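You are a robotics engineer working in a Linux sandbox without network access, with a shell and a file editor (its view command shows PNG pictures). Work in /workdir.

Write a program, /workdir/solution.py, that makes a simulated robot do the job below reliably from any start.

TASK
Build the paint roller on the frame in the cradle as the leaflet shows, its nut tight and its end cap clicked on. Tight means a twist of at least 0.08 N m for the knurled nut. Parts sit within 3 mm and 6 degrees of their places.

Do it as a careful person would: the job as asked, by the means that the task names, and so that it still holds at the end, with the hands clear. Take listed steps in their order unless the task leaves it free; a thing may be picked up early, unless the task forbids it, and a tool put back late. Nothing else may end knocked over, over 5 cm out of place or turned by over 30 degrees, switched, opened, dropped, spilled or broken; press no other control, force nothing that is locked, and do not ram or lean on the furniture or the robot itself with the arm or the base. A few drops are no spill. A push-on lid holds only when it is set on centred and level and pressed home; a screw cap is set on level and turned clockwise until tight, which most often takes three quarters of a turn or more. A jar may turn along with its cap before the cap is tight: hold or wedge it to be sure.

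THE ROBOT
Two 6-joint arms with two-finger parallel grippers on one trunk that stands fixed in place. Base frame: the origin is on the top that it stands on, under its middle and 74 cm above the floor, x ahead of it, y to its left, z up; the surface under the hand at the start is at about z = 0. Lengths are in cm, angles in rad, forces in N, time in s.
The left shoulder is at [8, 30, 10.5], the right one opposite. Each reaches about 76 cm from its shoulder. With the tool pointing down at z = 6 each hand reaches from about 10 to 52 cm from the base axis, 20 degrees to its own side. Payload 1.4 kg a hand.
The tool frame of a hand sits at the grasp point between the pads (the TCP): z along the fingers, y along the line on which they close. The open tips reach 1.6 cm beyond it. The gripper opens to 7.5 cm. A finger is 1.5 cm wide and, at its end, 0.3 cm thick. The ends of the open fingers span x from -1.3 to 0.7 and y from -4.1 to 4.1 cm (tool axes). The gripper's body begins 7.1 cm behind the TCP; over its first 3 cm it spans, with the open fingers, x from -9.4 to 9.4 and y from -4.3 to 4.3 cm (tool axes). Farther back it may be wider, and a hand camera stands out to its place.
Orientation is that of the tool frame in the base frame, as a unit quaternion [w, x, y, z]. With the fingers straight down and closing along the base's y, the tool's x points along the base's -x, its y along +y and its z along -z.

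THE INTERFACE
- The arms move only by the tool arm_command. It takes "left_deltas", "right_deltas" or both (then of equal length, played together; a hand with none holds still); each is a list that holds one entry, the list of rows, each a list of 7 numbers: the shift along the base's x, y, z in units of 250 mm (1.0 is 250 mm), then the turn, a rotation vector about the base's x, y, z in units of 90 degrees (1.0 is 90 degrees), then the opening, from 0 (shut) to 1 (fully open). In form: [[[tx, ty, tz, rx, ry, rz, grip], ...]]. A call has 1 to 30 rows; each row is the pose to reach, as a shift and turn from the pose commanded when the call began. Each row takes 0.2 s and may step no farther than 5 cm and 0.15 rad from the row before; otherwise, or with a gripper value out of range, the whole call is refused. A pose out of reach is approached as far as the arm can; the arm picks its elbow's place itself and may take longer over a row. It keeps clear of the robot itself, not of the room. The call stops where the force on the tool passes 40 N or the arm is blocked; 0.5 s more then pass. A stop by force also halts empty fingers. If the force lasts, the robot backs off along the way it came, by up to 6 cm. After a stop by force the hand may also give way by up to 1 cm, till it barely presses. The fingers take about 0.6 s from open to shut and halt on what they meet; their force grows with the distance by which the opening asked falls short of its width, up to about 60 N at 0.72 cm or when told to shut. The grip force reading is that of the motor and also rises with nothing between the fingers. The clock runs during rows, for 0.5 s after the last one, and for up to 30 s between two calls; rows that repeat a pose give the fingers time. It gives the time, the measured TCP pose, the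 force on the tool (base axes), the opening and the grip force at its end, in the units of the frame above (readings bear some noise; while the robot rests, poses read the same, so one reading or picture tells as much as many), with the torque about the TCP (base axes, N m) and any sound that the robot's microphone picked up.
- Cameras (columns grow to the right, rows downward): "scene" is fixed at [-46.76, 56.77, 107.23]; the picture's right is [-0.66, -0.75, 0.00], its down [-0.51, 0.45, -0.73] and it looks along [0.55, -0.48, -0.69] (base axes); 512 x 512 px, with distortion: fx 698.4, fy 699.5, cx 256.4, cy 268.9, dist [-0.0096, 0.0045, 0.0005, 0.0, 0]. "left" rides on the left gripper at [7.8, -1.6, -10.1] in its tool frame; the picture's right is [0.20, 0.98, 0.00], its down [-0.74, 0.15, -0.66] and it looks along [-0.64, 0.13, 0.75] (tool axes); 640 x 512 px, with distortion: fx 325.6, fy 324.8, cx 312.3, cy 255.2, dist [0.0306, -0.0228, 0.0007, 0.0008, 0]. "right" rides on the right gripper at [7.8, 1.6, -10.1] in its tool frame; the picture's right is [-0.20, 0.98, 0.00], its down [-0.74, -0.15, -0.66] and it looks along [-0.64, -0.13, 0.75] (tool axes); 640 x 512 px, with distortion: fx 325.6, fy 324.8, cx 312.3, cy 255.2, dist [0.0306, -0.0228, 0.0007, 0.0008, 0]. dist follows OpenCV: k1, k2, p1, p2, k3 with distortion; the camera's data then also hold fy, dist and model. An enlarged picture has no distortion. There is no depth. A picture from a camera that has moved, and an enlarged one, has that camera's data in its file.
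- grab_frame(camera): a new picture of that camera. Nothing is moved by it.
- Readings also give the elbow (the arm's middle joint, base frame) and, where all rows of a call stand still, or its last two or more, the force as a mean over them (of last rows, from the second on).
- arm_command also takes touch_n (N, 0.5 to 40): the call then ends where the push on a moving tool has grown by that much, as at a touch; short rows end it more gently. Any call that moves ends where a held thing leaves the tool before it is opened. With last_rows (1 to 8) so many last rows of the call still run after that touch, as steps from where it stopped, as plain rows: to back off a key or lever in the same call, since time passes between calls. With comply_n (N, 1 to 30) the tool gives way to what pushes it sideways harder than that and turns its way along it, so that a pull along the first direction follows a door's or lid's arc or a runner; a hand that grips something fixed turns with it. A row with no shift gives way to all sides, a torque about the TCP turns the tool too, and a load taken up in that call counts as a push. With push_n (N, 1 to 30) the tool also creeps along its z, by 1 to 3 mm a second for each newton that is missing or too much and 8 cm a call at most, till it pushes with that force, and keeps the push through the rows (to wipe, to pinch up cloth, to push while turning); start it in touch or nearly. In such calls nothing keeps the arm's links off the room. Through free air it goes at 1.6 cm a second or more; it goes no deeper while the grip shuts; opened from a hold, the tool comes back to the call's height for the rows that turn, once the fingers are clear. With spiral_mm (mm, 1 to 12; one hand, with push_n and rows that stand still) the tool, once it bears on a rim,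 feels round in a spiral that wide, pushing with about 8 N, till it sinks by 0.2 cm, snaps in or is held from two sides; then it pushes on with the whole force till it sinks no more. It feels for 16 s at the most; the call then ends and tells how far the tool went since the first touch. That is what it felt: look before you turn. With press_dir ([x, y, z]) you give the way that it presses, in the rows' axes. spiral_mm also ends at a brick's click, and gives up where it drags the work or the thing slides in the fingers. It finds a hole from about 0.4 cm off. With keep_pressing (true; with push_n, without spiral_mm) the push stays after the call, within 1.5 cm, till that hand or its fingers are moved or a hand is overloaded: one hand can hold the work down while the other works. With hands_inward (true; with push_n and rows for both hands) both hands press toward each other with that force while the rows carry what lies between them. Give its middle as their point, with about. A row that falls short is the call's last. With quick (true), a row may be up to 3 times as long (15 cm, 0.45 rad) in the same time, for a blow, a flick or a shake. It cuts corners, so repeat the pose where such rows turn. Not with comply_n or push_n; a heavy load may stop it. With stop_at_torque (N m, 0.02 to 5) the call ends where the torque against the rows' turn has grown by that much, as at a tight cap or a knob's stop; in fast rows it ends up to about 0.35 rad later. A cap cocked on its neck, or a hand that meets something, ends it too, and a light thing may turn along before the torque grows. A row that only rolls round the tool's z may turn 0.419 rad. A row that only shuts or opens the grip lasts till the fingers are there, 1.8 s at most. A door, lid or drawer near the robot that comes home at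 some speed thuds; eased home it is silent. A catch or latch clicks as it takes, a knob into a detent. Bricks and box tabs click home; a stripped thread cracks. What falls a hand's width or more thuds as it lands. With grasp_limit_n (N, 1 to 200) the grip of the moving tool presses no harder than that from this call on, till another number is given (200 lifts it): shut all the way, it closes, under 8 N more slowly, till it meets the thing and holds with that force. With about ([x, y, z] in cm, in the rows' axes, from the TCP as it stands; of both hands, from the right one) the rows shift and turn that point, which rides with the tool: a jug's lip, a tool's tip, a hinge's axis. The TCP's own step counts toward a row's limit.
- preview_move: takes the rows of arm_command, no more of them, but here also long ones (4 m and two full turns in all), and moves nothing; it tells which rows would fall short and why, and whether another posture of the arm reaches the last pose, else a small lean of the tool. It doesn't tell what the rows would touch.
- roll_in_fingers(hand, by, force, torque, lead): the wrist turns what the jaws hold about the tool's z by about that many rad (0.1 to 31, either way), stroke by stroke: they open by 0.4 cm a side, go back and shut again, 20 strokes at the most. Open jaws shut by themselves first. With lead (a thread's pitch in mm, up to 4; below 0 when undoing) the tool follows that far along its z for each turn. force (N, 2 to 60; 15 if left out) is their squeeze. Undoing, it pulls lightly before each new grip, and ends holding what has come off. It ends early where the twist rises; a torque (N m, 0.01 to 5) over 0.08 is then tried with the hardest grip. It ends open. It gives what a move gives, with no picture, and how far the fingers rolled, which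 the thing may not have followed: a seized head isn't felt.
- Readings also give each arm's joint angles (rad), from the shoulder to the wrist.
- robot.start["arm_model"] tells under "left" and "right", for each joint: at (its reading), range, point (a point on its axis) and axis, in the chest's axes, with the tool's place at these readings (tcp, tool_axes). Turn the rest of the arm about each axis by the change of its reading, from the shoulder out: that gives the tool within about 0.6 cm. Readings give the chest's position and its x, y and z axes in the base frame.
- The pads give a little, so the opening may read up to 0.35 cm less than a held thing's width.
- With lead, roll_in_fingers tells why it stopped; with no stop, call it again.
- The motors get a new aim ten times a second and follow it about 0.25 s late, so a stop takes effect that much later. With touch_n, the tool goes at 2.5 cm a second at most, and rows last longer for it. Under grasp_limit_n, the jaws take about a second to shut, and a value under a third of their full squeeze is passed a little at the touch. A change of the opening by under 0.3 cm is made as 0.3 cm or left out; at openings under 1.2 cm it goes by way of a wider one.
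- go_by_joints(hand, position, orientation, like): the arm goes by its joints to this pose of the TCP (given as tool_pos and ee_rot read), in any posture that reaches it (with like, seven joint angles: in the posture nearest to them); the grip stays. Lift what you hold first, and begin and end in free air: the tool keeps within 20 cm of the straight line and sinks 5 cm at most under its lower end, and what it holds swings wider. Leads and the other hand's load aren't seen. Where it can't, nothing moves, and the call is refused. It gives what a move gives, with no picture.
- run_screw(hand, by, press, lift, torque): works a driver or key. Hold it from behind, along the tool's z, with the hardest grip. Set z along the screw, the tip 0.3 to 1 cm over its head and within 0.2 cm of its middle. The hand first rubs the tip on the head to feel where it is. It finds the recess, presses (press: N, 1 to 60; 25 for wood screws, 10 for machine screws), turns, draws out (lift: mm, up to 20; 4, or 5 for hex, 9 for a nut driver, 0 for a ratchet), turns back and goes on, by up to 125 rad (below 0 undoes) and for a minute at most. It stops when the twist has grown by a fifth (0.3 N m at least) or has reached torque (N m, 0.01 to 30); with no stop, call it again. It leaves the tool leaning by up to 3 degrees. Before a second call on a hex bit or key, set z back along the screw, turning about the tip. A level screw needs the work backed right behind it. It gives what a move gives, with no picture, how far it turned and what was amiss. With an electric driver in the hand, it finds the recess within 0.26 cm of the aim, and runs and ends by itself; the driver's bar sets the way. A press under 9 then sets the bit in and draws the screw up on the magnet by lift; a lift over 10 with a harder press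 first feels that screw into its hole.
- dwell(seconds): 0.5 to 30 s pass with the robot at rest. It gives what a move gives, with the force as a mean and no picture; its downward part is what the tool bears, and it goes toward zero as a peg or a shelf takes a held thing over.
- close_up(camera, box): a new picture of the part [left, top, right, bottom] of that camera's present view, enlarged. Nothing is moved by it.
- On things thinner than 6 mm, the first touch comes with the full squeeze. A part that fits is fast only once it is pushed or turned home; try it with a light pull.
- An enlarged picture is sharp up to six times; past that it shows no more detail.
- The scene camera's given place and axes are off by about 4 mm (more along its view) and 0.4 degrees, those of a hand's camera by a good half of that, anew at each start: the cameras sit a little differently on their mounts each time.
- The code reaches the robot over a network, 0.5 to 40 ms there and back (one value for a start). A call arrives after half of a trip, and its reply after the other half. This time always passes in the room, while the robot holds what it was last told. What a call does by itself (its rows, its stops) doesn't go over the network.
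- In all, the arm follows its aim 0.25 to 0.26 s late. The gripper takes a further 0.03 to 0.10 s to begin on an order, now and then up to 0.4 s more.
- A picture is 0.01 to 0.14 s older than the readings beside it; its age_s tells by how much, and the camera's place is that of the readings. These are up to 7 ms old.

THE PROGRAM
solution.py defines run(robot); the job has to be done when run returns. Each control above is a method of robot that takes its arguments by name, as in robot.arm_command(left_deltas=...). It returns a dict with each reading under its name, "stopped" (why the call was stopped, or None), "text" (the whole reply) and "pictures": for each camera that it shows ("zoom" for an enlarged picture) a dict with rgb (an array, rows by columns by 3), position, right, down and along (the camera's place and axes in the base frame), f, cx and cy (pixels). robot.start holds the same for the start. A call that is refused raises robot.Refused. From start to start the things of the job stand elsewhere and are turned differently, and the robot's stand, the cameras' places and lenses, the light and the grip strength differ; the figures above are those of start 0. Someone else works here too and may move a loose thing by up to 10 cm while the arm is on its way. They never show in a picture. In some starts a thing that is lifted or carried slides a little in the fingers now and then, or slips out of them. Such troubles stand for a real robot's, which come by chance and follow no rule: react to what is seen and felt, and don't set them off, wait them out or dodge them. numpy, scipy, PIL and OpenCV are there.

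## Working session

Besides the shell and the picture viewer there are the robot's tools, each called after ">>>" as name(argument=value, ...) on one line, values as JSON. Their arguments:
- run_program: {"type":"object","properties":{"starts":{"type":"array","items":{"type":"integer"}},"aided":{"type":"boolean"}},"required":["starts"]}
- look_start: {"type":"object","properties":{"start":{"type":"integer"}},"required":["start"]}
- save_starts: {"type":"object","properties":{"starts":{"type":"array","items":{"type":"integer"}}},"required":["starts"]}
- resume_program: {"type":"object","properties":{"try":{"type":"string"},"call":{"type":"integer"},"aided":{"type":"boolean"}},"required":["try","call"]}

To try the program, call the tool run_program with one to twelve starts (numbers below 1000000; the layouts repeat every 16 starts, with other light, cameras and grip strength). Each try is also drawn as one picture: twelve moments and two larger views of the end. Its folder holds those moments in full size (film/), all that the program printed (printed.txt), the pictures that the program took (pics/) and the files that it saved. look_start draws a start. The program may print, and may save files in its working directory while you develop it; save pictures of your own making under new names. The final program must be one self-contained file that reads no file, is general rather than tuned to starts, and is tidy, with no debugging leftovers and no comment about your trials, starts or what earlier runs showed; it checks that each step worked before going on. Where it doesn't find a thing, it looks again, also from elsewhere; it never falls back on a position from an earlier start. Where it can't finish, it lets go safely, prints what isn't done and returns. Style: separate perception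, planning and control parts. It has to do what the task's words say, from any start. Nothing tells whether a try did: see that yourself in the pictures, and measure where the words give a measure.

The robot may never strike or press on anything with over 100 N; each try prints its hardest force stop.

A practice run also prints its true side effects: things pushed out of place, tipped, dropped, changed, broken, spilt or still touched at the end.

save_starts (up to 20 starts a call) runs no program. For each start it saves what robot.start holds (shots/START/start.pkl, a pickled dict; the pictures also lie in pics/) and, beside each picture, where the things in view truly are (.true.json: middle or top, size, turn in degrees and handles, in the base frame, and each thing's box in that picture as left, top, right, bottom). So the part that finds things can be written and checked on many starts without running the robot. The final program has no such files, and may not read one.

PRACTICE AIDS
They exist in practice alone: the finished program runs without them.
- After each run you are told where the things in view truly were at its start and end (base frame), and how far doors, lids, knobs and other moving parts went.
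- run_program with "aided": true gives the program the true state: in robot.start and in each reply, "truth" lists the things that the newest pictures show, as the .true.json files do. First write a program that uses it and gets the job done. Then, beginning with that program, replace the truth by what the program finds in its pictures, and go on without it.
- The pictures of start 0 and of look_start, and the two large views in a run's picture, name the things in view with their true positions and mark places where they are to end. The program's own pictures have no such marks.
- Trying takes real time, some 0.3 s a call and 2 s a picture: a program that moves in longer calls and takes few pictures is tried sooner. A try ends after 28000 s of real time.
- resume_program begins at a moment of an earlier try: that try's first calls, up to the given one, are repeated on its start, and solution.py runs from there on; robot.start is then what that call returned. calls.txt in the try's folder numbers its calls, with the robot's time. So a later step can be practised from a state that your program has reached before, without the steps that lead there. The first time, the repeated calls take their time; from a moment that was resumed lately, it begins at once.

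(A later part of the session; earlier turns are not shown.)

```bash
cd /workdir && cat dev/p0_geometry.py dev/p1_kin.py dev/p3_models.py
```

```text
import itertools
import math

import cv2
import numpy as np
from scipy.spatial import ConvexHull
from scipy.spatial.transform import Rotation

# ======================================================================================
# Geometry.  Lengths are in cm, angles in rad, poses are 4 x 4 matrices.
# ======================================================================================

DEG = math.pi / 180
EX, EY, EZ = np.eye(3)


def pose(position=(0, 0, 0), rotation=None):
    matrix = np.eye(4)
    matrix[:3, 3] = position
    if rotation is not None:
        matrix[:3, :3] = rotation
    return matrix


def raised(height):
    return pose(height * EZ)


def turn(vector):
    return cv2.Rodrigues(np.asarray(vector, float))[0]


def turn_vector(rotation):
    return Rotation.from_matrix(rotation).as_rotvec()


def turn_onto(a, b):
    """The shortest rotation that takes direction a to direction b."""
    axis = np.cross(a, b)
    return turn(unit(axis) * math.atan2(np.linalg.norm(axis), np.dot(a, b)))


def twist(x):
    """The pose of six numbers: a shift and a rotation vector."""
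    return pose(x[:3], turn(x[3:]))


def untwist(matrix):
    return np.r_[matrix[:3, 3], turn_vector(matrix[:3, :3])]


def inverse(matrix):
    return pose(-matrix[:3, :3].T @ matrix[:3, 3], matrix[:3, :3].T)


def carry(matrix, points):
    return np.asarray(points, float) @ matrix[:3, :3].T + matrix[:3, 3]


def carry_twists(matrix, twists):
    """Twists, as columns, given anew in the frame in which theirs has this pose."""
    turns = matrix[:3, :3] @ twists[3:]
    return np.vstack([matrix[:3, :3] @ twists[:3] + np.cross(matrix[:3, 3], turns.T).T, turns])


def unit(vectors):
    vectors = np.asarray(vectors, float)
    return vectors / np.maximum(np.linalg.norm(vectors, axis=-1, keepdims=True), 1e-12)


def angle_between(a, b):
    return math.atan2(np.linalg.norm(np.cross(a, b)), np.dot(a, b))


def ring(radius, height, count):
    a = (np.arange(count) + 0.5) * 2 * math.pi / count
    return np.c_[radius * np.cos(a), radius * np.sin(a), np.full(count, float(height))]


class Hull:
    """A convex solid."""

    def __init__(self, corners):
        self.corners = np.asarray(corners, float)
        planes = ConvexHull(self.corners).equations
        _, distinct = np.unique(planes.round(5), axis=0, return_index=True)
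        self.normals, self.offsets = planes[distinct, :3], planes[distinct, 3]

    def clearance(self, points):
        """About how far outside the points lie; below zero inside."""
        return (points @ self.normals.T + self.offsets).max(-1)

    def hides(self, eye, points, margin):
        """Which sight lines from the eye pass through the solid, grown by the margin."""
        start = self.normals @ eye + self.offsets - margin
        rate = (points - eye) @ self.normals.T
        crossing = -start / np.where(np.abs(rate) < 1e-9, 1e-9, rate)
        enter = np.where(rate < 0, crossing, 0).max(1)
        leave = np.where(rate >= 0, crossing, 1).min(1)
        return np.maximum(enter, 0) < np.minimum(leave, 1)


class Shape:
    """A rigid thing as the edges that a camera sees of it and the solids that hide them."""

    def __init__(self):
        self.solids, self.lines, self.circles, self.cones = [], [], [], []

    def box(self, xs, ys, zs):
        self.solids.append(Hull([[x, y, z] for x in xs for y in ys for z in zs]))
        self.lines += [((xs[0], y, z), (xs[1], y, z)) for y in ys for z in zs]
        self.lines += [((x, ys[0], z), (x, ys[1], z)) for x in xs for z in zs]
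        self.lines += [((x, y, zs[0]), (x, y, zs[1])) for x in xs for y in ys]
        return self

    def solid(self, corners, lines=()):
        """A convex body; lines lists the pairs of its corners that edges join."""
        self.solids.append(Hull(corners))
        self.lines += [(corners[a], corners[b]) for a, b in lines]
        return self

    def lathe(self, profile, origin=(0, 0, 0), axis=EZ, rims=None):
        """A convex body of revolution from (radius, height) pairs; rims picks its sharp ones."""
        frame = pose(origin, turn_onto(EZ, unit(axis)))
        self.solids.append(Hull(carry(frame, np.vstack([ring(r, h, 24) for r, h in profile]))))
        self.cones += [(frame, a, b) for a, b in zip(profile, profile[1:])]
        self.circles += [(frame, *profile[i]) for i in (range(len(profile)) if rims is None else rims)]
        return self

    def circle(self, radius, height):
        self.circles.append((np.eye(4), radius, height))
        return self

    def limbs(self, eye):
        """The straight outlines of the round bodies, as seen from the eye."""
        for frame, (r0, h0), (r1, h1) in self.cones:
            x, y, z = carry(inverse(frame), eye)
            cosine = (r0 + (r1 - r0) * (z - h0) / (h1 - h0)) / max(math.hypot(x, y), 1e-6)
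            if abs(cosine) < 1:
                for side in (-1, 1):
                    a = math.atan2(y, x) + side * math.acos(cosine)
                    yield carry(frame, [[r * math.cos(a), r * math.sin(a), h] for r, h in ((r0, h0), (r1, h1))])

    def edges(self, eye, step):
        """Points on the visible edges, about one step apart, and the edges' directions there."""
        points, tangents = [], []
        for a, b in self.lines + list(self.limbs(eye)):
            span = np.subtract(b, a)
            count = round(np.linalg.norm(span) / step)
            if count:
                points.append(a + np.outer((np.arange(count) + 0.5) / count, span))
                tangents.append(np.tile(unit(span), (count, 1)))
        for frame, radius, height in self.circles:
            around = ring(radius, height, max(10, int(2 * math.pi * radius / step)))
            points.append(carry(frame, around))
            tangents.append(unit(np.cross(EZ, around)) @ frame[:3, :3].T)
        points, tangents = np.vstack(points), np.vstack(tangents)
        seen = ~self.hides(eye, points, -0.008)
        return points[seen], tangents[seen]

    def hides(self, eye, points, margin):
        hidden = np.zeros(len(points), bool)
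        for solid in self.solids:
            hidden |= solid.hides(eye, points, margin)
        return hidden


class Chain:
    """An arm's joints, from the model that the robot gives."""

    def __init__(self, model, chest):
        self.real = [i for i, axis in enumerate(model["axis"]) if np.linalg.norm(axis) > 0.5]
        self.axes = unit(np.array(model["axis"])[self.real]) @ chest[:3, :3].T
        self.points = carry(chest, np.array(model["point"])[self.real])
        self.home = np.array(model["at"])[self.real]
        self.limits = np.array(model["range"])[self.real]
        self.tool = chest @ pose(model["tcp"], Rotation.from_matrix(np.transpose(model["tool_axes"])).as_matrix())
        self.foot = self.points[0, :2]

    def forward(self, angles):
        """The tool's pose, and each joint's axis and a point on it."""
        moved, axes, points = np.eye(4), [], []
        for axis, point, angle in zip(self.axes, self.points, angles - self.home):
            axes.append(moved[:3, :3] @ axis)
            points.append(carry(moved, point))
            rotation = turn(axis * angle)
            moved = moved @ pose(point - rotation @ point, rotation)
        return moved @ self.tool, np.array(axes), np.array(points)

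    def jacobian(self, angles):
        """The tool's pose, and its twist in its own axes per radian of each joint."""
        tool, axes, points = self.forward(angles)
        return tool, np.c_[np.cross(axes, tool[:3, 3] - points) @ tool[:3, :3], axes @ tool[:3, :3]].T

    def solve(self, target, near=None):
        """The joint angles for a tool pose, whatever the limits; None if it is too far."""
        if near is None:
            near = self.home.copy()
            bearing = self.bearing(target[:3, 3])
            near[0] += bearing * self.axes[0, 2]
            heading = math.atan2(-target[0, 1], target[1, 1])
            near[5] += math.remainder(heading - bearing, 2 * math.pi) * self.axes[5, 2]
        angles = np.array(near, float)
        for _ in range(20):
            tool, jacobian = self.jacobian(angles)
            miss = untwist(inverse(tool) @ target)
            if np.abs(miss).max() < 1e-4:
                return angles
            step = np.linalg.lstsq(jacobian, miss, rcond=None)[0]
            angles += step / max(1.0, np.abs(step).max() / 0.5)
        return None

    def margin(self, angles):
        """How far the joint nearest to its limit is from it."""
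        if angles is None:
            return -math.pi
        return min((angles - self.limits[:, 0]).min(), (self.limits[:, 1] - angles).min())

    def limited(self, angles, margin=0.01):
        return np.clip(angles, self.limits[:, 0] + margin, self.limits[:, 1] - margin)

    def bearing(self, point):
        return math.atan2(point[1] - self.foot[1], point[0] - self.foot[0])


class PoseErrors:
    """Learns how an arm's true tool pose differs from the one that it reads.

    The causes are offsets of the joints, their sag under load, and the place of the arm's foot.
    """

    SIGMAS = np.r_[np.array([1.5, 0.7, 0.7, 2, 2, 2]) * DEG, np.full(3, 0.9 * DEG), 1.2, 1.2, 0.6]
    NOISE = np.r_[np.full(3, 0.1), np.full(3, 0.3 * DEG)]

    def __init__(self, chain):
        self.chain = chain
        self.mean, self.covariance = np.zeros(len(self.SIGMAS)), np.diag(self.SIGMAS ** 2)
        self.rest, self.rest_angles = np.zeros(6), chain.home

    def _effects(self, angles):
        tool, jacobian = self.chain.jacobian(angles)
        _, axes, points = self.chain.forward(angles)
        hand = carry(tool, (-4, 0, -11))
        sag = [jacobian[:, j] * -np.cross(axes[j], hand - points[j])[2] / arm for j, arm in ((1, 35), (2, 25), (3, 10))]
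        return np.c_[jacobian, np.transpose(sag), np.vstack([tool[:3, :3].T, np.zeros((3, 3))])]

    def error(self, angles):
        nearness = math.exp(-((angles - self.rest_angles) ** 2).sum())
        return twist(self._effects(angles) @ self.mean + nearness * self.rest)

    def spread(self, angles):
        """Twists of the tool of one standard deviation each."""
        effects = self._effects(angles)
        return np.linalg.cholesky(effects @ self.covariance @ effects.T + np.diag((2 * self.NOISE) ** 2))

    def learn(self, angles, error):
        effects, seen = self._effects(angles), untwist(error)
        if np.abs(angles - self.rest_angles).max() > 0.08:
            gain = self.covariance @ effects.T @ np.linalg.inv(
                effects @ self.covariance @ effects.T + np.diag(self.NOISE ** 2))
            self.mean = self.mean + gain @ (seen - effects @ self.mean)
            self.covariance = self.covariance - gain @ effects @ self.covariance
            self.rest_angles = angles
        self.rest = seen - effects @ self.mean


def eased(steps):
    """Shares of a way that start and end slowly, for about that many even steps."""
    share = np.linspace(0, 1, math.ceil(1.2 * steps + 0.01) + 1)[1:]
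    return share - 0.6 * np.sin(2 * math.pi * share) / (2 * math.pi)


# ======================================================================================
# Perception: what the hand, the cradle and the parts look like
# ======================================================================================

FULL_OPENING = 7.5
SPINDLE_TIP = 16.4
SHOULDER = 4.0
HANDLE = np.array([[x, y, 9.5] for x in np.arange(12.0, 22.0) for y in (-0.8, 0.8)])


def cradle_shape():
    """The cradle: the origin is on the table under the spindle, x along the frame's handle."""
    shape = Shape().box((-3.0, 24.1), (-2.98, 2.98), (0, 1.19))
    for side in (-1, 1):
        ys = (side * 0.345, side * 1.58)
        shape.box((-1.21, 3.6), ys, (1.19, 2.98))
        shape.box((3.6, 7.77), ys, (1.19, 6.99))
        shape.box((7.77, 19.53), ys, (1.19, 2.98))
        shape.box((19.53, 21.5), (side * 1.355, side * 2.18), (8.155, 9.86))
    shape.box((19.53, 21.5), (-2.18, 2.18), (1.19, 8.155))
    return shape.box((23.09, 24.08), (-2.175, 2.175), (1.19, 9.87))


def frame_shape():
    """The frame's handle and its wire, in the cradle's axes."""
    shape = Shape().lathe([(0.79, 10.81), (1.3, 12.2), (1.3, 21.99), (0.9, 22.96)], (0, 0, 9.486), EX, rims=[0, 3])
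    shape.lathe([(0.3, 7.49), (0.3, 10.81)], (0, 0, 9.486), EX, rims=[])
    return shape.lathe([(0.3, 0), (0.3, 7.67)], (4.56, 0, 2.4), (2.93, 0, 7.086), rims=[])


def hand_shape(opening):
    """The gripper in its tool frame; only the fingers' edges are drawn."""
    shape = Shape()
    tip = [(0.68, 0.012, 1.57), (-0.52, 0.012, 1.57), (0.68, 0.29, 1.57), (-0.52, 0.29, 1.57)]
    waist = [(-2.894, 0.078, -1.137), (0.68, 0.775, -1.137), (0.68, 0.078, -1.137), (-2.894, 0.5, -1.137)]
    knee = [(-4.5, 0.1, -2.7), (0.68, 1.425, -2.7), (0.68, 0.1, -2.7), (-4.5, 0.9, -2.7)]
    root = [(-9.4, 0.2, -5.2), (0.68, 2.466, -5.2), (0.68, 0.2, -5.2), (-9.4, 1.5, -5.2)]
    for side in (-1, 1):
        for corners, lines in ((tip + waist, [(0, 1), (0, 2), (1, 4), (2, 5)]), (waist + knee, [(1, 5)]),
                               (knee + root, [(1, 5)])):
            shape.solid((np.array(corners) + [0, opening / 2, 0]) * [1, side, 1], lines)
        shape.solid([[x, side * (opening / 2 + y), z] for x in (-9.4, 0.7) for y in (0.2, 3) for z in (-8.7, -5.2)])
    shape.solid([[x, y, z] for x in (-9.5, 0.7) for y in (-4.5, 4.5) for z in (-8.7, -6.3)])
    return shape


def wrist_solids(camera):
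    """What lies behind the palm: the motor, the wrist, and the camera with its stalk."""
    cube = np.array([[x, y, z] for x in (-1, 1) for y in (-1, 1) for z in (-1, 1)], float)
    back = camera[:3, 3] - camera[:3, 2]
    motor = np.vstack([ring(3.2, -8.7, 8), ring(4.5, -22, 8)]) - 4.3 * EX
    return [Hull(motor), Hull(back + 1.6 * cube @ camera[:3, :3].T), Hull(np.vstack([back + cube, cube + [-2, 0, -13]]))]


def disc(radius, bottom, top, lower_chamfer, upper_chamfer):
    """The profile of a cylinder with chamfered rims, as (radius, height) pairs."""
    profile = [(radius - lower_chamfer, bottom), (radius, bottom + lower_chamfer),
               (radius, top - upper_chamfer), (radius - upper_chamfer, top)]
    return list(dict.fromkeys(profile))


class Kind:
    """A sort of part, made of round bodies; the origin is under its middle.

    fingertips: how high above that the fingers end; width: what they then close on;
    squeeze: their force; least_tilt: their slant, in degrees;
    entry: the height at which it has to be centred to go on; seat: its final one, unless it is stacked;
    proud: how far above its seat it rests before it is turned or pressed.
    """

    def __init__(self, name, colour, bodies, openings, fingertips, width,
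                 squeeze=35, least_tilt=16, entry=SPINDLE_TIP, seat=None, proud=0.0, bias=-0.1):
        self.name, self.colour, self.fingertips, self.width = name, colour, fingertips, width
        self.squeeze, self.least_tilt, self.entry, self.seat, self.proud, self.bias = squeeze, least_tilt, entry, seat, proud, bias
        self.radius, self.height = np.vstack(bodies).max(0)
        self.hull = Hull(np.vstack([ring(r, h, 10) for r, h in np.vstack(bodies)]))
        self.shape = Shape()
        for profile in bodies:
            self.shape.lathe(profile)
        for radius in openings:
            self.shape.circle(radius, self.height)


COLLAR = Kind("collar", "black", [disc(0.9, 0, 0.9, 0.08, 0.08)], [0.415], 0.15, 1.8)
FLANGED_HUB = Kind("flanged hub", "white", [disc(2.4, 0, 0.4, 0.08, 0.08), disc(1.85, 0.4, 1.8, 0, 0.15)], [0.415], 0.6, 3.7, bias=0)
CAGE = Kind("cage", "green", [disc(1.8, 0, 0.25, 0.08, 0), disc(1.765, 0.25, 4.55, 0, 0), disc(1.8, 4.55, 4.8, 0, 0.08)],
            [0.415], 1.8, 3.6, least_tilt=19, bias=0)
PLAIN_HUB = Kind("plain hub", "white", [disc(1.85, 0, 1.4, 0.1, 0.2)], [0.415], 0.2, 3.7)
NUT = Kind("nut", "yellow", [disc(1.235, 0, 1.1, 0.08, 0.08)], [0.43], 0.15, 2.5, proud=0.65)
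SLEEVE = Kind("sleeve", "yellow", [disc(2.8, 0, 10.2, 0.45, 0.45)], [2.0, 2.11], 4.2, 5.6,
              squeeze=15, least_tilt=25, entry=12.9, seat=5.2)
CAP = Kind("end cap", "black", [disc(2.3, 0, 0.8, 0.08, 0.1), [(2.215, 1.05), (1.6, 1.2)]], [], 0.15, 4.6, seat=15.5, proud=0.1)
CRADLE = cradle_shape()
FRAME = frame_shape()
SPINDLE = Shape().lathe([(0.292, 14.0), (0.292, SPINDLE_TIP - 0.1), (0.2, SPINDLE_TIP)], rims=[0, 2])
SPINDLE.lathe([(0.302, SHOULDER), (0.302, 14.0)], rims=[])
```

```bash
cd /workdir && cat dev/p6_planning.py dev/p7_control.py
```

```text
# ======================================================================================
# Planning: grasps and ways that keep clear of everything
# ======================================================================================

ORDER = [COLLAR, FLANGED_HUB, CAGE, PLAIN_HUB, COLLAR, NUT, SLEEVE, CAP]

# Poses of the left hand as position, tilt and roll in degrees; the right hand mirrors them.
PARK = ((22, 26, 21), 26, 40)
LOOKOUTS = [((16, 14, 21), 26, 0), ((22, 7, 22), 22, -20), ((34, 12, 20), 19, 35), ((24, 36, 21), 24, 100)]
FURTHER_LOOKOUTS = [((36, 22, 20), 19, 100), ((36, 22, 20), 19, 0), ((26, 14, 21), 22, -90)]


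def tool_axes(heading, tilt):
    """The fingers point down, leaning by the tilt toward the heading."""
    return turn(heading * EZ) @ turn(-tilt * EY) @ np.diag([-1.0, 1.0, -1.0])


def fingertip_pose(point, heading, tilt):
    """The tool's pose that has the fingers' lowest corners on either side of a point."""
    axes = tool_axes(heading, tilt)
    return pose(point - axes @ [0.68, 0, 1.57], axes)


def hold(kind, tilt):
    """The pose in the tool frame that a part is to have between the pads."""
    return inverse(fingertip_pose(np.array([-0.45 if kind.height < 2 else -0.2, 0, kind.fingertips]), 0, tilt))


def cylinder_points(radius, bottom, top, step=0.8):
    count = max(6, round(2 * math.pi * radius / step))
    sides = [ring(radius, z, count) for z in np.linspace(bottom, top, math.ceil((top - bottom) / step) + 1)]
    return np.vstack(sides + [ring(radius / 2, top, count // 2)])


TRUNK_POINTS = np.vstack([cylinder_points(*size, 1.2) for size in ((5.4, 0, 5.5), (3.8, 5.5, 11), (2.4, 11, 35))])
LEAFLET_POINTS = np.array([[0.5 * z, y, z] for y in np.arange(-33, 33, 1.5) for z in np.arange(0, 27, 1.5)])
CRADLE_POINTS = np.vstack([*(np.linspace(a, b, 2 + int(math.dist(a, b) / 0.7)) for a, b in CRADLE.lines),
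                           cylinder_points(0.3, 3, SPINDLE_TIP),
                           carry(pose((7.5, 0, 9.5), turn_onto(EZ, EX)), cylinder_points(1.3, 0, 15.5))])


class Grasp:
    """A way to take an upright part from the table."""

    def __init__(self, arm, kind, heading, tilt):
        self.arm, self.heading, self.placed = arm, heading, hold(kind, tilt)
        self.opening = min(FULL_OPENING, kind.width + 2.4)
        self.hover = kind.height - kind.fingertips + 2

    def tool(self, foot, height=0.0):
        return pose(foot + height * EZ, turn(self.heading * EZ)) @ inverse(self.placed)


class Space:
    """The room that one hand, with what it holds, has among the points around it."""

    def __init__(self, arm, points, opening):
        self.arm, self.points = arm, points
        self.solids = hand_shape(opening).solids + wrist_solids(arm.mount)
        if arm.load:
            self.solids.append(Hull(carry(arm.load.placed, arm.load.kind.hull.corners)))
        self.corners = np.vstack([solid.corners for solid in self.solids])

    def clearance(self, tool):
        near, least = carry(inverse(tool), self.points), 4.0
        for solid in self.solids:
            inside = ((near > solid.corners.min(0) - least) & (near < solid.corners.max(0) + least)).all(1)
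            if inside.any():
                least = min(least, solid.clearance(near[inside]).min())
        return least

    def along(self, path):
        """The least clearance on a path, from the table too."""
        return min(min(self.clearance(tool), carry(tool, self.corners)[:, 2].min()) for tool in map(self.arm.tool_at, path))

    def route(self, goal):
        """Joint angles from where the arm is to the goal, over what lies between; None if there is no way."""
        start, best = self.arm.angles, (0.0, None)
        wanted = min(2.0, 0.8 * self.along([start, goal]))
        for height in (0, 14, 18, 22, 26, 30):
            path = self._through([start, self._raised(start, height), self._raised(goal, height), goal])
            clearance = self.along(path)
            if clearance >= min(wanted, 1.25 * wanted):
                return path
            if clearance > max(best[0], wanted / 2):
                best = clearance, path
        return best[1]

    def _raised(self, angles, height):
        tool = self.arm.tool_at(angles)
        higher = self.arm.angles_for(pose([*tool[:2, 3], max(tool[2, 3], height)], tool[:3, :3]), angles)
        return angles if higher is None or tool[2, 3] >= height else self.arm.chain.limited(higher, 3 * DEG)

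    def _through(self, stops):
        path = []
        for a, b in zip(stops, stops[1:]):
            if np.abs(b - a).max() > 1e-3:
                tools = [self.arm.tool_at(a + share * (b - a)) for share in np.linspace(0, 1, 7)]
                moves = np.array([untwist(inverse(p) @ q) for p, q in zip(tools, tools[1:])])
                steps = 6 * max(np.linalg.norm(moves[:, :3], axis=1).max() / 2.5, np.linalg.norm(moves[:, 3:], axis=1).max() / 0.085)
                path += [a + share * (b - a) for share in eased(steps)]
        return path or [stops[-1]]


class Planner:
    """Chooses poses and paths from what is known of the bench."""

    def __init__(self, bench, arms):
        self.bench, self.arms = bench, arms

    def space(self, arm, opening, without=None):
        bench, points = self.bench, [TRUNK_POINTS]
        if bench.leaflet is not None:
            points += [carry(bench.cradle, CRADLE_POINTS), carry(bench.leaflet, LEAFLET_POINTS)]
            points += [carry(bench.spindle, cylinder_points(kind.radius, z, z + kind.height)) for kind, z in bench.stack]
            points += [cylinder_points(part.kind.radius, 0, part.kind.height) + part.foot for part in bench.loose if part is not without]
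        return Space(arm, np.vstack(points), opening)

    def lookout(self, arm, position, tilt, roll):
        position = np.multiply(position, [1, arm.sign, 1])
        return pose(position, tool_axes(arm.chain.bearing(position), tilt * DEG) @ turn(arm.sign * roll * DEG * EZ))

    def on_spindle(self, arm, placed, height, turned=0.0, offset=(0, 0)):
        """The tool's pose that has a part, with this pose in the tool frame, on the spindle's line."""
        foot = carry(self.bench.spindle, height * EZ)
        axes = turn_onto(EZ, self.bench.spindle[:3, 2]) @ turn((arm.chain.bearing(foot) + turned) * EZ)
        return pose(foot + axes @ [*offset, 0], axes) @ inverse(placed)

    def reaches(self, arm, tool, margin=4 * DEG):
        return arm.chain.margin(arm.angles_for(tool)) > margin

    def least_tilt(self, arm, kind):
        """The wrist can't point straight down above the spindle, so the part is held at a slant."""
        tilts = np.arange(kind.least_tilt, 35, 2) * DEG
        return next((tilt for tilt in tilts if self.reaches(arm, self.on_spindle(arm, hold(kind, tilt), SPINDLE_TIP + 2))), tilts[-1])

    def grasp_clearance(self, space, grasp, foot):
        return min(space.clearance(grasp.tool(foot, height)) for height in (0, 1.5, 3.5, 6, 9))

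    def grasps(self, part):
        """The ways to take a part, the best first."""
        rated = []
        for arm in (arm for arm in self.arms if arm.sign * part.foot[1] > -11):
            least, bearing = self.least_tilt(arm, part.kind), arm.chain.bearing(part.foot)
            space = self.space(arm, Grasp(arm, part.kind, 0, 0).opening, part)
            for extra, aside in itertools.product(np.array([0, 5, 10]) * DEG, np.arange(-105, 106, 15) * DEG):
                grasp = Grasp(arm, part.kind, bearing + aside, least + extra)
                clearance = self.grasp_clearance(space, grasp, part.foot)
                if clearance > 0.2 and all(self.reaches(arm, grasp.tool(part.foot, height)) for height in (0, grasp.hover)):
                    cost = 0.35 * abs(aside) + 4 * extra + 0.04 * max(0, -arm.sign * part.foot[1])
                    rated.append((min(clearance, 1.2) + 0.4 * min(clearance, 2.5) - cost, grasp))
        return [grasp for _, grasp in sorted(rated, key=lambda entry: -entry[0])]

    def seat(self, kind):
        """The height at which a part's underside belongs."""
        return kind.seat or SHOULDER + sum(lower.height for lower, _ in self.bench.stack)

    def release_height(self, arm, rest):
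        """How far down the hand can take a part before the palm nears the spindle's tip."""
        palm, tip = hand_shape(FULL_OPENING).solids[-1], carry(self.bench.spindle, SPINDLE_TIP * EZ)
        height = SPINDLE_TIP - 0.6
        while height > rest and palm.clearance(carry(inverse(self.on_spindle(arm, arm.load.placed, height)), tip)) > 1.0:
            height -= 0.1
        return max(height, rest)

    def sweep(self, arm, placed, height):
        """How far the hand can swing around the spindle, clockwise and back."""
        angles = np.arange(68, 19, -6) * DEG
        return [side * next((angle for angle in angles if self.reaches(arm, self.on_spindle(arm, placed, height, side * angle))), angles[-1])
                for side in (-1, 1)]

    def swing(self, arm, placed, height, start, end):
        """The joint angles along an arc around the spindle."""
        path = [arm.angles]
        for share in eased(abs(end - start) / 0.095):
            path.append(arm.angles_for(self.on_spindle(arm, placed, height, start + share * (end - start)), path[-1]))
        return [arm.chain.limited(angles) for angles in path[1:]]


# ======================================================================================
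# Control: the arms
# ======================================================================================

class Link:
    """The robot's calls, its latest readings and the sounds that it has heard."""

    def __init__(self, robot):
        self.robot, self.reading, self.sounds = robot, dict(robot.start), []

    def call(self, name, **arguments):
        reply = getattr(self.robot, name)(**arguments)
        if name != "preview_move":
            self.reading.update(reply)
        if reply.get("heard"):
            self.sounds.append(str(reply["heard"]))
        return reply

    def heard(self, word):
        return any(word in sound for sound in self.sounds)

    def picture(self, camera, box=None):
        if box is None:
            return View(self.call("grab_frame", camera=camera)["pictures"][camera])
        return View(self.call("close_up", camera=camera, box=[int(edge) for edge in box])["pictures"]["zoom"])


class Arm:
    """One arm.  Its poses are the true ones, as far as they are known."""

    STICKING = np.array([0.1, 0.2, 0.25, 0.45, 0.4, 0.4]) * DEG
    RUN_UP = np.array([0.8, 0.7, 0.0, 0.0, 1.2, 1.2]) * DEG

    def __init__(self, link, side):
        self.link, self.side, self.sign = link, side, 1 if side == "left" else -1
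        start = link.reading
        self.chain = Chain(start["arm_model"][side], pose(start["chest position"], np.transpose(start["chest axes"])))
        self.errors = PoseErrors(self.chain)
        self.lens = View(start["pictures"][side])
        self.mount = inverse(self.read) @ self.lens.camera
        self.grip, self.load = 1.0, None
        self.wound = np.zeros(6)

    def _reading(self, name):
        return np.array(self.link.reading[f"{self.side}_{name}"], float)

    @property
    def read(self):
        return pose(self._reading("tool_pos"), Rotation.from_quat(np.roll(self._reading("ee_rot"), -1)).as_matrix())

    @property
    def angles(self):
        coarse = self._reading("joint angles")[self.chain.real]
        fine = self.chain.solve(self.read, coarse)
        return coarse if fine is None else fine

    @property
    def tool(self):
        return self.tool_at(self.angles)

    @property
    def opening(self):
        return float(self._reading("width"))

    @property
    def push(self):
        """How hard the hand presses down."""
        return self._reading("ft_force")[2]

    @property
    def torque(self):
        """How hard the hand twists clockwise."""
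        return self._reading("moment")[2]

    def grips(self, kind):
        return -0.45 < self.opening - kind.width < 0.2

    def tool_at(self, angles):
        return self.chain.forward(angles)[0] @ self.errors.error(angles)

    def angles_for(self, target, near=None):
        """The joint readings that put the tool at the target; None if it is too far."""
        angles = self.chain.solve(target, near)
        for _ in range(3):
            if angles is not None:
                angles = self.chain.solve(target @ inverse(self.errors.error(angles)), angles)
        return angles

    def miss(self, target):
        """How far the tool is from a pose; turns count as what they do 8 cm away."""
        miss = untwist(inverse(target) @ self.tool)
        return max(np.linalg.norm(miss[:3]), 8 * np.linalg.norm(miss[3:]))

    def allowed(self, targets):
        """Whether the robot's guard against meeting itself lets the tool go to these poses."""
        rows = [self._row(self.read, self.chain.forward(self.angles_for(target))[0]) for target in targets]
        return "fall short" not in self.link.call("preview_move", **{f"{self.side}_deltas": [rows]})["text"]

    def follow(self, path, **options):
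        """Moves through joint angles, leading each joint by what it would stick; returns why it stopped, if so."""
        path = self._in_short_steps(path)
        for first in range(0, len(path), 30):
            origin, before, wound, rows = self.chain.forward(self.angles)[0], self.angles, self.wound, []
            for angles in path[first:first + 30]:
                moving = np.abs(angles - before) > 0.04 * DEG
                wound = np.where(moving, np.sign(angles - before) * self.STICKING, wound)
                before = np.where(moving, angles, before)
                rows.append(self._row(origin, self.chain.forward(angles + wound - self.wound)[0]))
            stopped = self.link.call("arm_command", **{f"{self.side}_deltas": [rows]}, **options)["stopped"]
            self.wound = np.zeros(6) if stopped else wound
            if stopped:
                return stopped
        return None

    def _in_short_steps(self, path):
        steps = [self.angles]
        for angles in path:
            step = untwist(inverse(self.chain.forward(steps[-1])[0]) @ self.chain.forward(angles)[0])
            count = math.ceil(max(np.linalg.norm(step[:3]) / 3.8, np.linalg.norm(step[3:]) / 0.125, 1))
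            steps += list(np.linspace(steps[-1], angles, count + 1)[1:])
        return steps[1:]

    def _row(self, origin, aim):
        rotation = turn_vector(aim[:3, :3] @ origin[:3, :3].T)
        return [*map(float, (aim[:3, 3] - origin[:3, 3]) / 25), *map(float, rotation / (90 * DEG)), self.grip]

    def move(self, target, step=1.5, **options):
        """Goes straight to a target, or as near as the joints allow."""
        start, path = self.tool, [self.angles]
        shift, rotation = target[:3, 3] - start[:3, 3], turn_vector(target[:3, :3] @ start[:3, :3].T)
        for share in eased(max(np.linalg.norm(shift) / step, np.linalg.norm(rotation) / 0.06)):
            angles = self.angles_for(pose(start[:3, 3] + share * shift, turn(share * rotation) @ start[:3, :3]), path[-1])
            path.append(path[-1] if angles is None else self.chain.limited(angles))
        return self.follow(path[1:], **options)

    def rise_to(self, height):
        return self.move(raised(max(height - self.tool[2, 3], 0)) @ self.tool)

    def settle(self, target, tolerance):
        for _ in range(2):
            if self.miss(target) > tolerance:
                self.move(target)

    def lower_to(self, target, beyond=0.0):
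        """Comes down on a target with a run-up that every joint makes the same way each time.

        That leaves their friction and play as before, so a miss seen at one try is gone at the next.
        """
        start = self.angles
        heights = np.r_[1.5, 1.1, 0.75, np.linspace(0.5, -beyond, 3 + round(beyond / 0.22))]
        path = [self.chain.limited(self.angles_for(raised(height) @ target, start)) for height in heights]
        way = np.sign(path[-1] - path[0]) * [0, 1, 1, 1, 0, 0] + [1, 0, 0, 0, 1, 1]
        for row, share in enumerate((1.0, 0.6, 0.25)):
            path[row] = path[row] - share * way * self.RUN_UP
        rise = [start + share * (path[0] - start) for share in eased(max(2, np.abs(path[0] - start).max() / 0.04))]
        return self.follow(rise + path + path[-1:])

    def press(self, target, limit, done):
        """Presses down harder and harder without drifting off the target's vertical, then lets up."""
        lead = np.zeros(6)
        for _ in range(25):
            angles = self.angles
            step = self.angles_for(pose([*target[:2, 3], self.tool[2, 3] - 0.25], target[:3, :3]), angles) - angles
            if self.follow([angles + step] * 2):
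                return
            lead += step
            if done() or self.push > limit or self.tool[2, 3] < target[2, 3] - 1.2:
                break
        self.follow([self.angles - share * lead for share in eased(4)])

    def set_opening(self, opening, **options):
        self.grip = float(np.clip(opening / FULL_OPENING, 0, 1))
        self.link.call("arm_command", **{f"{self.side}_deltas": [[[0.0] * 6 + [self.grip]] * 3]}, **options)

    def close_on(self, kind):
        self.set_opening(0, grasp_limit_n=kind.squeeze)
        return self.grips(kind)

    def release(self, kind):
        self.set_opening(kind.width + 2)
        self.load = None
```

```bash
cd /workdir && cat dev/p8_job.py dev/log.py dev/build.py
```

```text
# ======================================================================================
# The job
# ======================================================================================

class Setback(Exception):
    """A step did not work out."""


class Job:
    ABOVE_SPINDLE = 19.5
    TIGHT = 0.25
    PROBES = [(0, 0), (-0.15, 0), (0.15, 0), (0, 0.15), (0, -0.15), (-0.3, 0), (0.3, 0)]

    def __init__(self, robot):
        self.link, self.bench = Link(robot), Bench()
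        self.arms = [Arm(self.link, side) for side in ("left", "right")]
        self.observer, self.planner = Observer(self.link, self.bench), Planner(self.bench, self.arms)
        self.to_do = list(ORDER)

    def build(self):
        if self.bench.leaflet is None:
            self.survey()
        while self.to_do:
            kind = self.to_do[0]
            self.mount(kind)
            if kind is NUT:
                self.tighten()
            if kind is CAP:
                self.click_on()
            self.bench.stack.append((kind, self.planner.seat(kind)))
            self.to_do.pop(0)

    def clear_hands(self):
        self.recover()
        self.park()

    # ---- Getting about

    def go(self, target):
        arm = self.arm
        goal = arm.chain.limited(arm.angles_for(target), 3 * DEG)
        path = self.planner.space(arm, arm.opening).route(goal)
        if path is None:
            raise Setback("there is no free way")
        if arm.follow(path):
            raise Setback("the arm was stopped on its way")
        arm.settle(arm.tool_at(goal), 0.5)
        if arm.miss(arm.tool_at(goal)) > 1.5:
            raise Setback("the arm fell short")

    def park(self):
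        target = self.planner.lookout(self.arm, *PARK)
        if self.arm.miss(target) > 3:
            self.go(target)

    def use(self, arm):
        """Only one arm works at a time; the other waits at its side."""
        if arm is not self.arm:
            self.park()
            self.arm = arm

    def tour(self, lookouts):
        """Takes each arm in turn, its fingers open, to the lookouts."""
        for arm in sorted(self.arms, key=lambda arm: arm is not self.arm):
            self.use(arm)
            arm.set_opening(FULL_OPENING)
            for lookout in lookouts:
                try:
                    self.go(self.planner.lookout(arm, *lookout))
                except Setback:
                    continue
                yield arm

    # ---- Finding things

    def survey(self):
        """Finds the cradle, best by the scene camera, and then all the rest as it lies to that."""
        observer, bench = self.observer, self.bench
        first, shots = observer.scene(), []
        bench.find_cradle(first)
        for arm in self.arms:
            observer.calibrate(arm)
            self.use(arm)
        for lookouts in ([PARK, *LOOKOUTS], FURTHER_LOOKOUTS):
            for arm in self.tour(lookouts):
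                shots.append((arm, arm.angles, observer.picture(arm)))
                if bench.cradle is None:
                    bench.find_cradle(observer.scene())
            for _, _, view in shots if bench.cradle is None else []:
                bench.find_cradle(view)
            if bench.cradle is not None:
                break
        else:
            raise Setback("the cradle is not to be seen")
        bench.register(first)
        views = [first, observer.scene(), *(observer.anchor(*shot) for shot in shots)]
        bench.find_leaflet(views)
        bench.find_parts(views, self.to_do, 0.3)

    def find(self, kind):
        """A loose part of this kind: looked for in the scene, then from one lookout after another."""
        views = [self.observer.scene()]
        tour = self.tour(LOOKOUTS + FURTHER_LOOKOUTS)
        while kind in self.bench.find_parts(views, self.to_do, 0.85) and not self.bench.loose_of(kind):
            arm = next(tour, None)
            if arm is None:
                self.bench.find_parts(views, self.to_do, 0.3)
                break
            views.append(self.observer.sight(arm))
        if not self.bench.loose_of(kind):
            raise Setback("it is not to be seen")
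        return self.bench.loose_of(kind)[0]

    # ---- Bringing a part onto the spindle

    def mount(self, kind):
        for attempt in range(8):
            try:
                self.fetch(self.find(kind))
                self.thread()
                self.let_down()
                if self.is_on(kind):
                    return
                raise Setback("it does not sit in its place")
            except Setback as setback:
                print(f"{kind.name}: {setback}")
                near_spindle = math.dist(self.arm.tool[:2, 3], self.bench.spindle[:2, 3]) < 4 and not self.arm.grips(kind)
                self.recover()
                if near_spindle and self.is_on(kind):
                    return
        raise Setback(f"the {kind.name} would not go on")

    def fetch(self, part):
        kind, bench, observer = part.kind, self.bench, self.observer
        grasp = next((grasp for grasp in self.planner.grasps(part)
                      if grasp.arm.allowed([grasp.tool(part.foot, height) for height in (grasp.hover, 0)])), None)
        if grasp is None:
            raise Setback("there is no room to take it")
        arm = grasp.arm
        self.use(arm)
        arm.set_opening(grasp.opening)
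        self.go(grasp.tool(part.foot, grasp.hover))
        bench.find_parts([observer.sight(arm)], self.to_do, 0.85)
        part = next((seen for seen in bench.loose_of(kind) if math.dist(seen.foot, part.foot) < 1.5), None)
        if part is None:
            raise Setback("it has been moved")
        foot = observer.foot(arm, kind, part.foot, 0.3)
        if foot is None:
            bench.loose.remove(part)
            bench.empty_places.append(part)
            raise Setback("it is not where it seemed to be")
        part.foot = foot * [1, 1, 0]
        if self.planner.grasp_clearance(self.planner.space(arm, grasp.opening, part), grasp, foot) < 0.1:
            raise Setback("something is in the way")
        arm.settle(grasp.tool(foot, grasp.hover), 0.4)
        for height in (0.6, 0, 0, 0):
            arm.lower_to(grasp.tool(foot, height))
            foot = observer.foot(arm, kind, foot, 0.12)
            if foot is None:
                raise Setback("it has gone from under the hand")
            if arm.miss(grasp.tool(foot)) < 0.2:
                break
        placed = inverse(arm.tool) @ pose(foot, turn(grasp.heading * EZ))
        placed[1, 3] = 0
        if arm.miss(grasp.tool(foot)) > 0.6 or not arm.close_on(kind):
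            arm.release(kind)
            raise Setback("the fingers missed it")
        arm.load = Load(kind, placed, part.foot)
        bench.loose.remove(part)
        arm.move(raised(3) @ arm.tool)
        self.check_load()

    def check_load(self):
        if not self.arm.grips(self.arm.load.kind):
            raise Setback("it has slipped out")
        if not self.observer.check_load(self.arm):
            raise Setback("it is askew in the fingers")

    def over(self, height, offset=(0, 0)):
        return self.planner.on_spindle(self.arm, self.arm.load.placed, height, offset=offset)

    def position_of_load(self):
        """Where the held part's underside is, from the spindle's foot: outward, sideways and up."""
        placed = self.arm.load.placed
        return (inverse(self.over(0) @ placed) @ self.arm.tool @ placed)[:3, 3]

    def thread(self):
        """Sets the part over the tip and lowers it a little, till it goes on instead of resting there."""
        arm, observer, kind = self.arm, self.observer, self.arm.load.kind
        entry, viewing = kind.entry, SPINDLE_TIP + min(kind.radius + 0.6, 2.8)
        self.go(self.over(viewing))
        for offset in np.add(self.PROBES, (kind.bias, 0)):
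            observer.sight(arm)
            observer.check_spindle(arm)
            self.check_load()
            if not self.planner.reaches(arm, self.over(SPINDLE_TIP + 1.2), 0):
                raise Setback("it has turned in the fingers")
            arm.settle(self.over(viewing), 0.6)
            for _ in range(3):
                arm.lower_to(self.over(entry + 0.5, offset))
                observer.sight(arm)
                if math.dist(self.position_of_load()[:2], offset) < 0.22:
                    break
            arm.lower_to(self.over(entry + 0.5, offset), 1.1)
            observer.sight(arm)
            self.check_load()
            if self.position_of_load()[2] < entry - 0.3:
                return
            arm.move(self.over(viewing))
        raise Setback("it would not go over the spindle")

    def let_down(self):
        arm, kind = self.arm, self.arm.load.kind
        goal = self.planner.release_height(arm, self.planner.seat(kind) + kind.proud + 0.2)
        for _ in range(8):
            height = self.position_of_load()[2]
            if height < goal + 0.35 or not arm.grips(kind):
                break
            arm.move(self.over(max(height - 2.5, goal)), 0.5, touch_n=10)
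        arm.release(kind)
        arm.rise_to(self.ABOVE_SPINDLE)

    def is_on(self, kind):
        """Whether a part has come to rest on the spindle where it should."""
        arm, rest = self.arm, self.planner.seat(kind) + kind.proud
        self.observer.sight(arm)
        height = self.observer.height_on_spindle(arm, kind, rest)
        return height is not None and abs(height - rest) < 0.7

    def recover(self):
        """Leaves the working hand empty and above everything; a held part goes back to the table."""
        arm, load = self.arm, self.arm.load
        if load and arm.grips(load.kind):
            arm.rise_to(arm.tool[2, 3] + SPINDLE_TIP + 1.5 - self.position_of_load()[2])
            down = pose(load.origin, turn(arm.chain.bearing(load.origin) * EZ)) @ inverse(load.placed)
            self.go(raised(2) @ down)
            arm.move(raised(-0.2) @ down, 0.5, touch_n=8)
            self.bench.loose.append(Part(load.kind, load.origin))
        if load:
            arm.release(load.kind)
        arm.rise_to(self.ABOVE_SPINDLE if math.dist(arm.tool[:2, 3], self.bench.spindle[:2, 3]) < 8 else 14)

    # ---- The nut and the cap

    def tighten(self):
        """Turns the nut down stroke by stroke; where it resists, small steps tell whether it is tight."""
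        arm, planner = self.arm, self.planner
        placed, height = hold(NUT, planner.least_tilt(arm, NUT)), planner.seat(NUT) + 0.2
        end, start = planner.sweep(arm, placed, height)
        arm.set_opening(NUT.width + 2)
        arm.lower_to(planner.on_spindle(arm, placed, height))
        resisted = False
        for stroke in range(45):
            self.take_nut(placed, height, start, look=stroke % 4 == 0 or resisted)
            if resisted:
                for angle in start - np.arange(1, 10) * 6 * DEG:
                    arm.move(planner.on_spindle(arm, placed, height - 0.1, angle))
                    if arm.torque > self.TIGHT:
                        arm.release(NUT)
                        arm.rise_to(self.ABOVE_SPINDLE)
                        return
                resisted = False
            else:
                resisted = bool(arm.follow(planner.swing(arm, placed, height - 0.2, start, end), stop_at_torque=0.07)) or arm.torque > 0.13
            arm.release(NUT)
        raise Setback("the nut would not get tight")

    def take_nut(self, placed, height, angle, look):
        arm, planner = self.arm, self.planner
        now = untwist(inverse(planner.on_spindle(arm, placed, height) @ placed) @ arm.tool @ placed)[5]
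        arm.follow(planner.swing(arm, placed, height, now, angle))
        if look:
            self.observer.sight(arm)
        arm.settle(planner.on_spindle(arm, placed, height, angle), 0.25)
        if not arm.close_on(NUT):
            arm.release(NUT)
            raise Setback("the fingers missed the nut")

    def click_on(self):
        """Presses on the cap's middle with shut fingers until it is heard to snap."""
        arm, link = self.arm, self.link
        tilt = self.planner.least_tilt(arm, CAP)
        arm.set_opening(0)
        for _ in range(3):
            top = carry(self.bench.spindle, (self.planner.seat(CAP) + CAP.proud + CAP.height) * EZ)
            target = fingertip_pose(top, arm.chain.bearing(top), tilt)
            for _ in range(2):
                arm.lower_to(raised(0.4) @ target)
                self.observer.sight(arm)
            arm.press(target, 33, lambda: link.heard("snap"))
            arm.rise_to(target[2, 3] + 2)
            if link.heard("snap"):
                return
        raise Setback("the end cap did not click")


def run(robot):
    job = Job(robot)
    for step in (job.build, job.clear_hands):
        try:
            step()
        except (Setback, robot.Refused) as trouble:
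            print(f"Stopped: {trouble}.")
    print("Not done: " + ", ".join(kind.name for kind in job.to_do) if job.to_do else "The paint roller is built.")
import pickle,time as _time,traceback
np.set_printoptions(precision=2,suppress=True,linewidth=200)
NAMES={'spindle collar':COLLAR,'flanged roller hub':FLANGED_HUB,'roller cage':CAGE,'plain roller hub':PLAIN_HUB,'knurled nut':NUT,'roller sleeve':SLEEVE,'roller end cap':CAP}
KINDS={k.name:k for k in NAMES.values()}
OUT=open('out.txt','w'); N=[0]; CALLS=open('calls.pkl','wb'); PICS=open('views.pkl','wb'); JOB=[None]; TRUTH={}; TAG=['']; LAST=[None]
def say(*a): print(N[0],*[('%.2f'%x if isinstance(x,float) else x) for x in a],file=OUT,flush=True)
def wrap(cls,name,before=None,after=None):
    f=getattr(cls,name)
    def g(self,*a,**k):
        if before: before(self,*a,**k)
        try: r=f(self,*a,**k)
        except Setback as e: say('!!',name,e); raise
        if after: after(self,r,*a,**k)
        return r
    setattr(cls,name,g)
def _call(self,r,name,**k):
    N[0]+=1; pickle.dump((name,k,{a:b for a,b in r.items() if a!='pictures'}),CALLS); CALLS.flush()
    if r.get('heard'): say('  HEARD',r['heard'])
    if r.get('stopped'): say('  STOP',r['stopped'][:90])
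    if name=='arm_command' and ('reach' in r['text'] or 'short' in r['text']): say('  SHORT',[l[:150] for l in r['text'].split('\n') if 'reach' in l or 'short' in l])
    if name=='preview_move' and 'short' in r['text']: say('  PREVIEW',r['text'][:120])
    if r.get('truth') and r.get('pictures'): LAST[0]=r['truth']
wrap(Link,'call',after=_call)
def tr(*kinds): return [(t['centre'],t.get('tilt')) for t in LAST[0] or [] if NAMES.get(t['name']) in kinds]
_fit=fit
SH={id(k.shape):k.name for k in KINDS.values()}; SH[id(CRADLE)]='cradle'; SH[id(SPINDLE)]='spindle'
def fit(view,shape,expected,spread,covers=(),patches=()):
    P,s=_fit(view,shape,expected,spread,covers,patches); name=SH.get(id(shape),'hand'); d=untwist(inverse(expected)@P)
    if name=='cradle' and JOB[0] and JOB[0].bench.leaflet is not None:
        d=untwist(inverse(JOB[0].arm.tool)@expected@inverse(P)@JOB[0].arm.tool)
    say('   fit',name,s,d[:3],d[3:]/DEG)
    first=getattr(view,'n',None) is None; view.n=getattr(view,'n',N[0])
    pickle.dump(dict(n=view.n,tag=name,side='scene' if not view.covers else 'hand',rgb=cv2.imencode('.jpg',view.rgb.astype(np.uint8),[1,95])[1] if first else None,camera=view.camera,focal=view.focal,centre=view.centre,dist=view.distortion,P=P,expected=expected,spread=spread,support=s,
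        own=[(JOB[0].arm.opening,p) for _,p in view.covers[:1]] if JOB[0] else [],covers=[(SH.get(id(c),'frame'),p) for c,p in covers]),PICS); PICS.flush()
    return P,s
def save(j,name):
    b=j.bench
    d=dict(n=N[0],start=j.start0,to_do=[k.name for k in j.to_do],arm=j.arms.index(j.arm),
      bench=dict(cradle=b.cradle,spindle=b.spindle,leaflet=b.leaflet,cradle_support=b.cradle_support),stack=[(k.name,z) for k,z in b.stack],loose=[(p.kind.name,p.foot) for p in b.loose],
      arms=[dict(mount=a.mount,grip=a.grip,wound=a.wound,load=a.load and (a.load.kind.name,{k:v for k,v in vars(a.load).items() if k!='kind'}),err={k:v for k,v in vars(a.errors).items() if k!='chain'}) for a in j.arms])
    pickle.dump(d,open(f'state_{N[0]}.pkl','wb')); say('SAVED',name)
def load(robot,path):
    d=pickle.load(open(path,'rb')); j=Job(type('R',(),dict(start=d['start']))); j.link.robot=robot; j.link.reading.update(robot.start); N[0]=d['n']
    b=j.bench; vars(b).update(d['bench']); b.stack=[(KINDS[k],z) for k,z in d['stack']]; b.loose=[Part(KINDS[k],p) for k,p in d['loose']]
    j.to_do=[KINDS[k] for k in d['to_do']]; j.arm=j.arms[d['arm']]
    for a,e in zip(j.arms,d['arms']):
        vars(a.errors).update(e.pop('err')); l=e.pop('load'); vars(a).update(e)
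        if l: a.load=Load.__new__(Load); vars(a.load).update(l[1],kind=KINDS[l[0]])
    return j
def _init(j,r,robot): JOB[0]=j; j.start0={k:v for k,v in robot.start.items() if k!='truth'}; LAST[0]=robot.start.get('truth')
wrap(Job,'__init__',after=_init)
def _loose(b): return ' '.join('%s(%.1f,%.1f)'%(p.kind.name[:3],*p.foot[:2]) for p in b.loose)
wrap(Job,'survey',after=lambda j,r:say('SURVEY',j.bench.cradle[:2,3],j.bench.cradle_support,j.bench.leaflet[:2,3],_loose(j.bench)))
wrap(Bench,'find_parts',after=lambda b,r,*a:r and say('  missing',[k.name for k in r],_loose(b)))
wrap(Job,'mount',before=lambda j,k:(say('=====',k.name,'cpu %.0f'%_time.process_time()),save(j,k.name)))
wrap(Job,'tighten',before=lambda j:(say('===== tighten'),save(j,'tighten')),after=lambda j,r:say('TIGHT'))
wrap(Job,'click_on',before=lambda j:(say('===== click'),save(j,'click')),after=lambda j,r:say('CLICKED',tr(CAP,SLEEVE)))
wrap(Job,'fetch',before=lambda j,p:say('fetch',p.kind.name,p.foot[:2],tr(p.kind)),after=lambda j,r,p:say('fetched',j.arm.side,j.arm.opening,j.arm.load.placed[:3,3],j.arm.load.placed[:3,2]))
def _go(j,r,T): say(' go',j.arm.side,j.arm.tool[:3,3],'miss',j.arm.miss(T),'margin',j.arm.chain.margin(j.arm.angles)/DEG)
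wrap(Job,'go',after=_go)
def _allowed(a,r,T):
    p=T[-1][:3,3]; say(' grasp',a.side,r,'aside %.0f tilt %.0f'%(math.remainder(math.atan2(T[-1][1,2],T[-1][0,2])-a.chain.bearing(p),2*math.pi)/DEG,angle_between(T[-1][:3,2],-EZ)/DEG))
wrap(Arm,'allowed',after=_allowed)
wrap(Observer,'foot',after=lambda o,r,arm,k,e,d:say('  foot',k.name,r,'F',arm.push))
wrap(Observer,'check_spindle',after=lambda o,r,arm:say('  spindle',carry(inverse(o.bench.cradle)@o.bench.spindle,[0,0,16.4])))
wrap(Job,'position_of_load',after=lambda j,r:say('  rel',j.arm.load.kind.name,r,'F',j.arm._reading('ft_force'),tr(j.arm.load.kind)))
wrap(Job,'thread',before=lambda j:save(j,'thread'),after=lambda j,r:say('THREADED'))
wrap(Observer,'height_on_spindle',after=lambda o,r,arm,k,e:say('ON',k.name,r if r is None else r-e,tr(k)))
wrap(Job,'take_nut',after=lambda j,r,*a,**k:say(' nut',j.arm.opening,j.arm.push,[(t['centre'],t['yaw']) for t in LAST[0] or [] if 'nut' in t['name']]))
wrap(Arm,'release',before=lambda a,k:say(' release F',a._reading('ft_force'),'M',a.torque))
wrap(Arm,'press',after=lambda a,r,*x:say(' pressed',a.tool[:3,3],a._reading('ft_force')))
wrap(Job,'recover',before=lambda j:say('recover',j.arm.opening,j.arm.tool[:3,3]))
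_run=run
def run(robot):
    try: _run(robot)
    except Exception: say(traceback.format_exc()); print(traceback.format_exc()[-300:])
    say('END cpu %.0f'%_time.process_time())
import sys,glob
src=''.join(open(f).read() for f in sorted(glob.glob('/workdir/dev/p[0-9]_*.py')))
for f in sys.argv[1:]: src+='\n\n'+open('/workdir/dev/'+f).read()
open('/workdir/solution.py','w').write(src)
compile(src,'solution.py','exec'); print(len(src.splitlines()),'lines')
```

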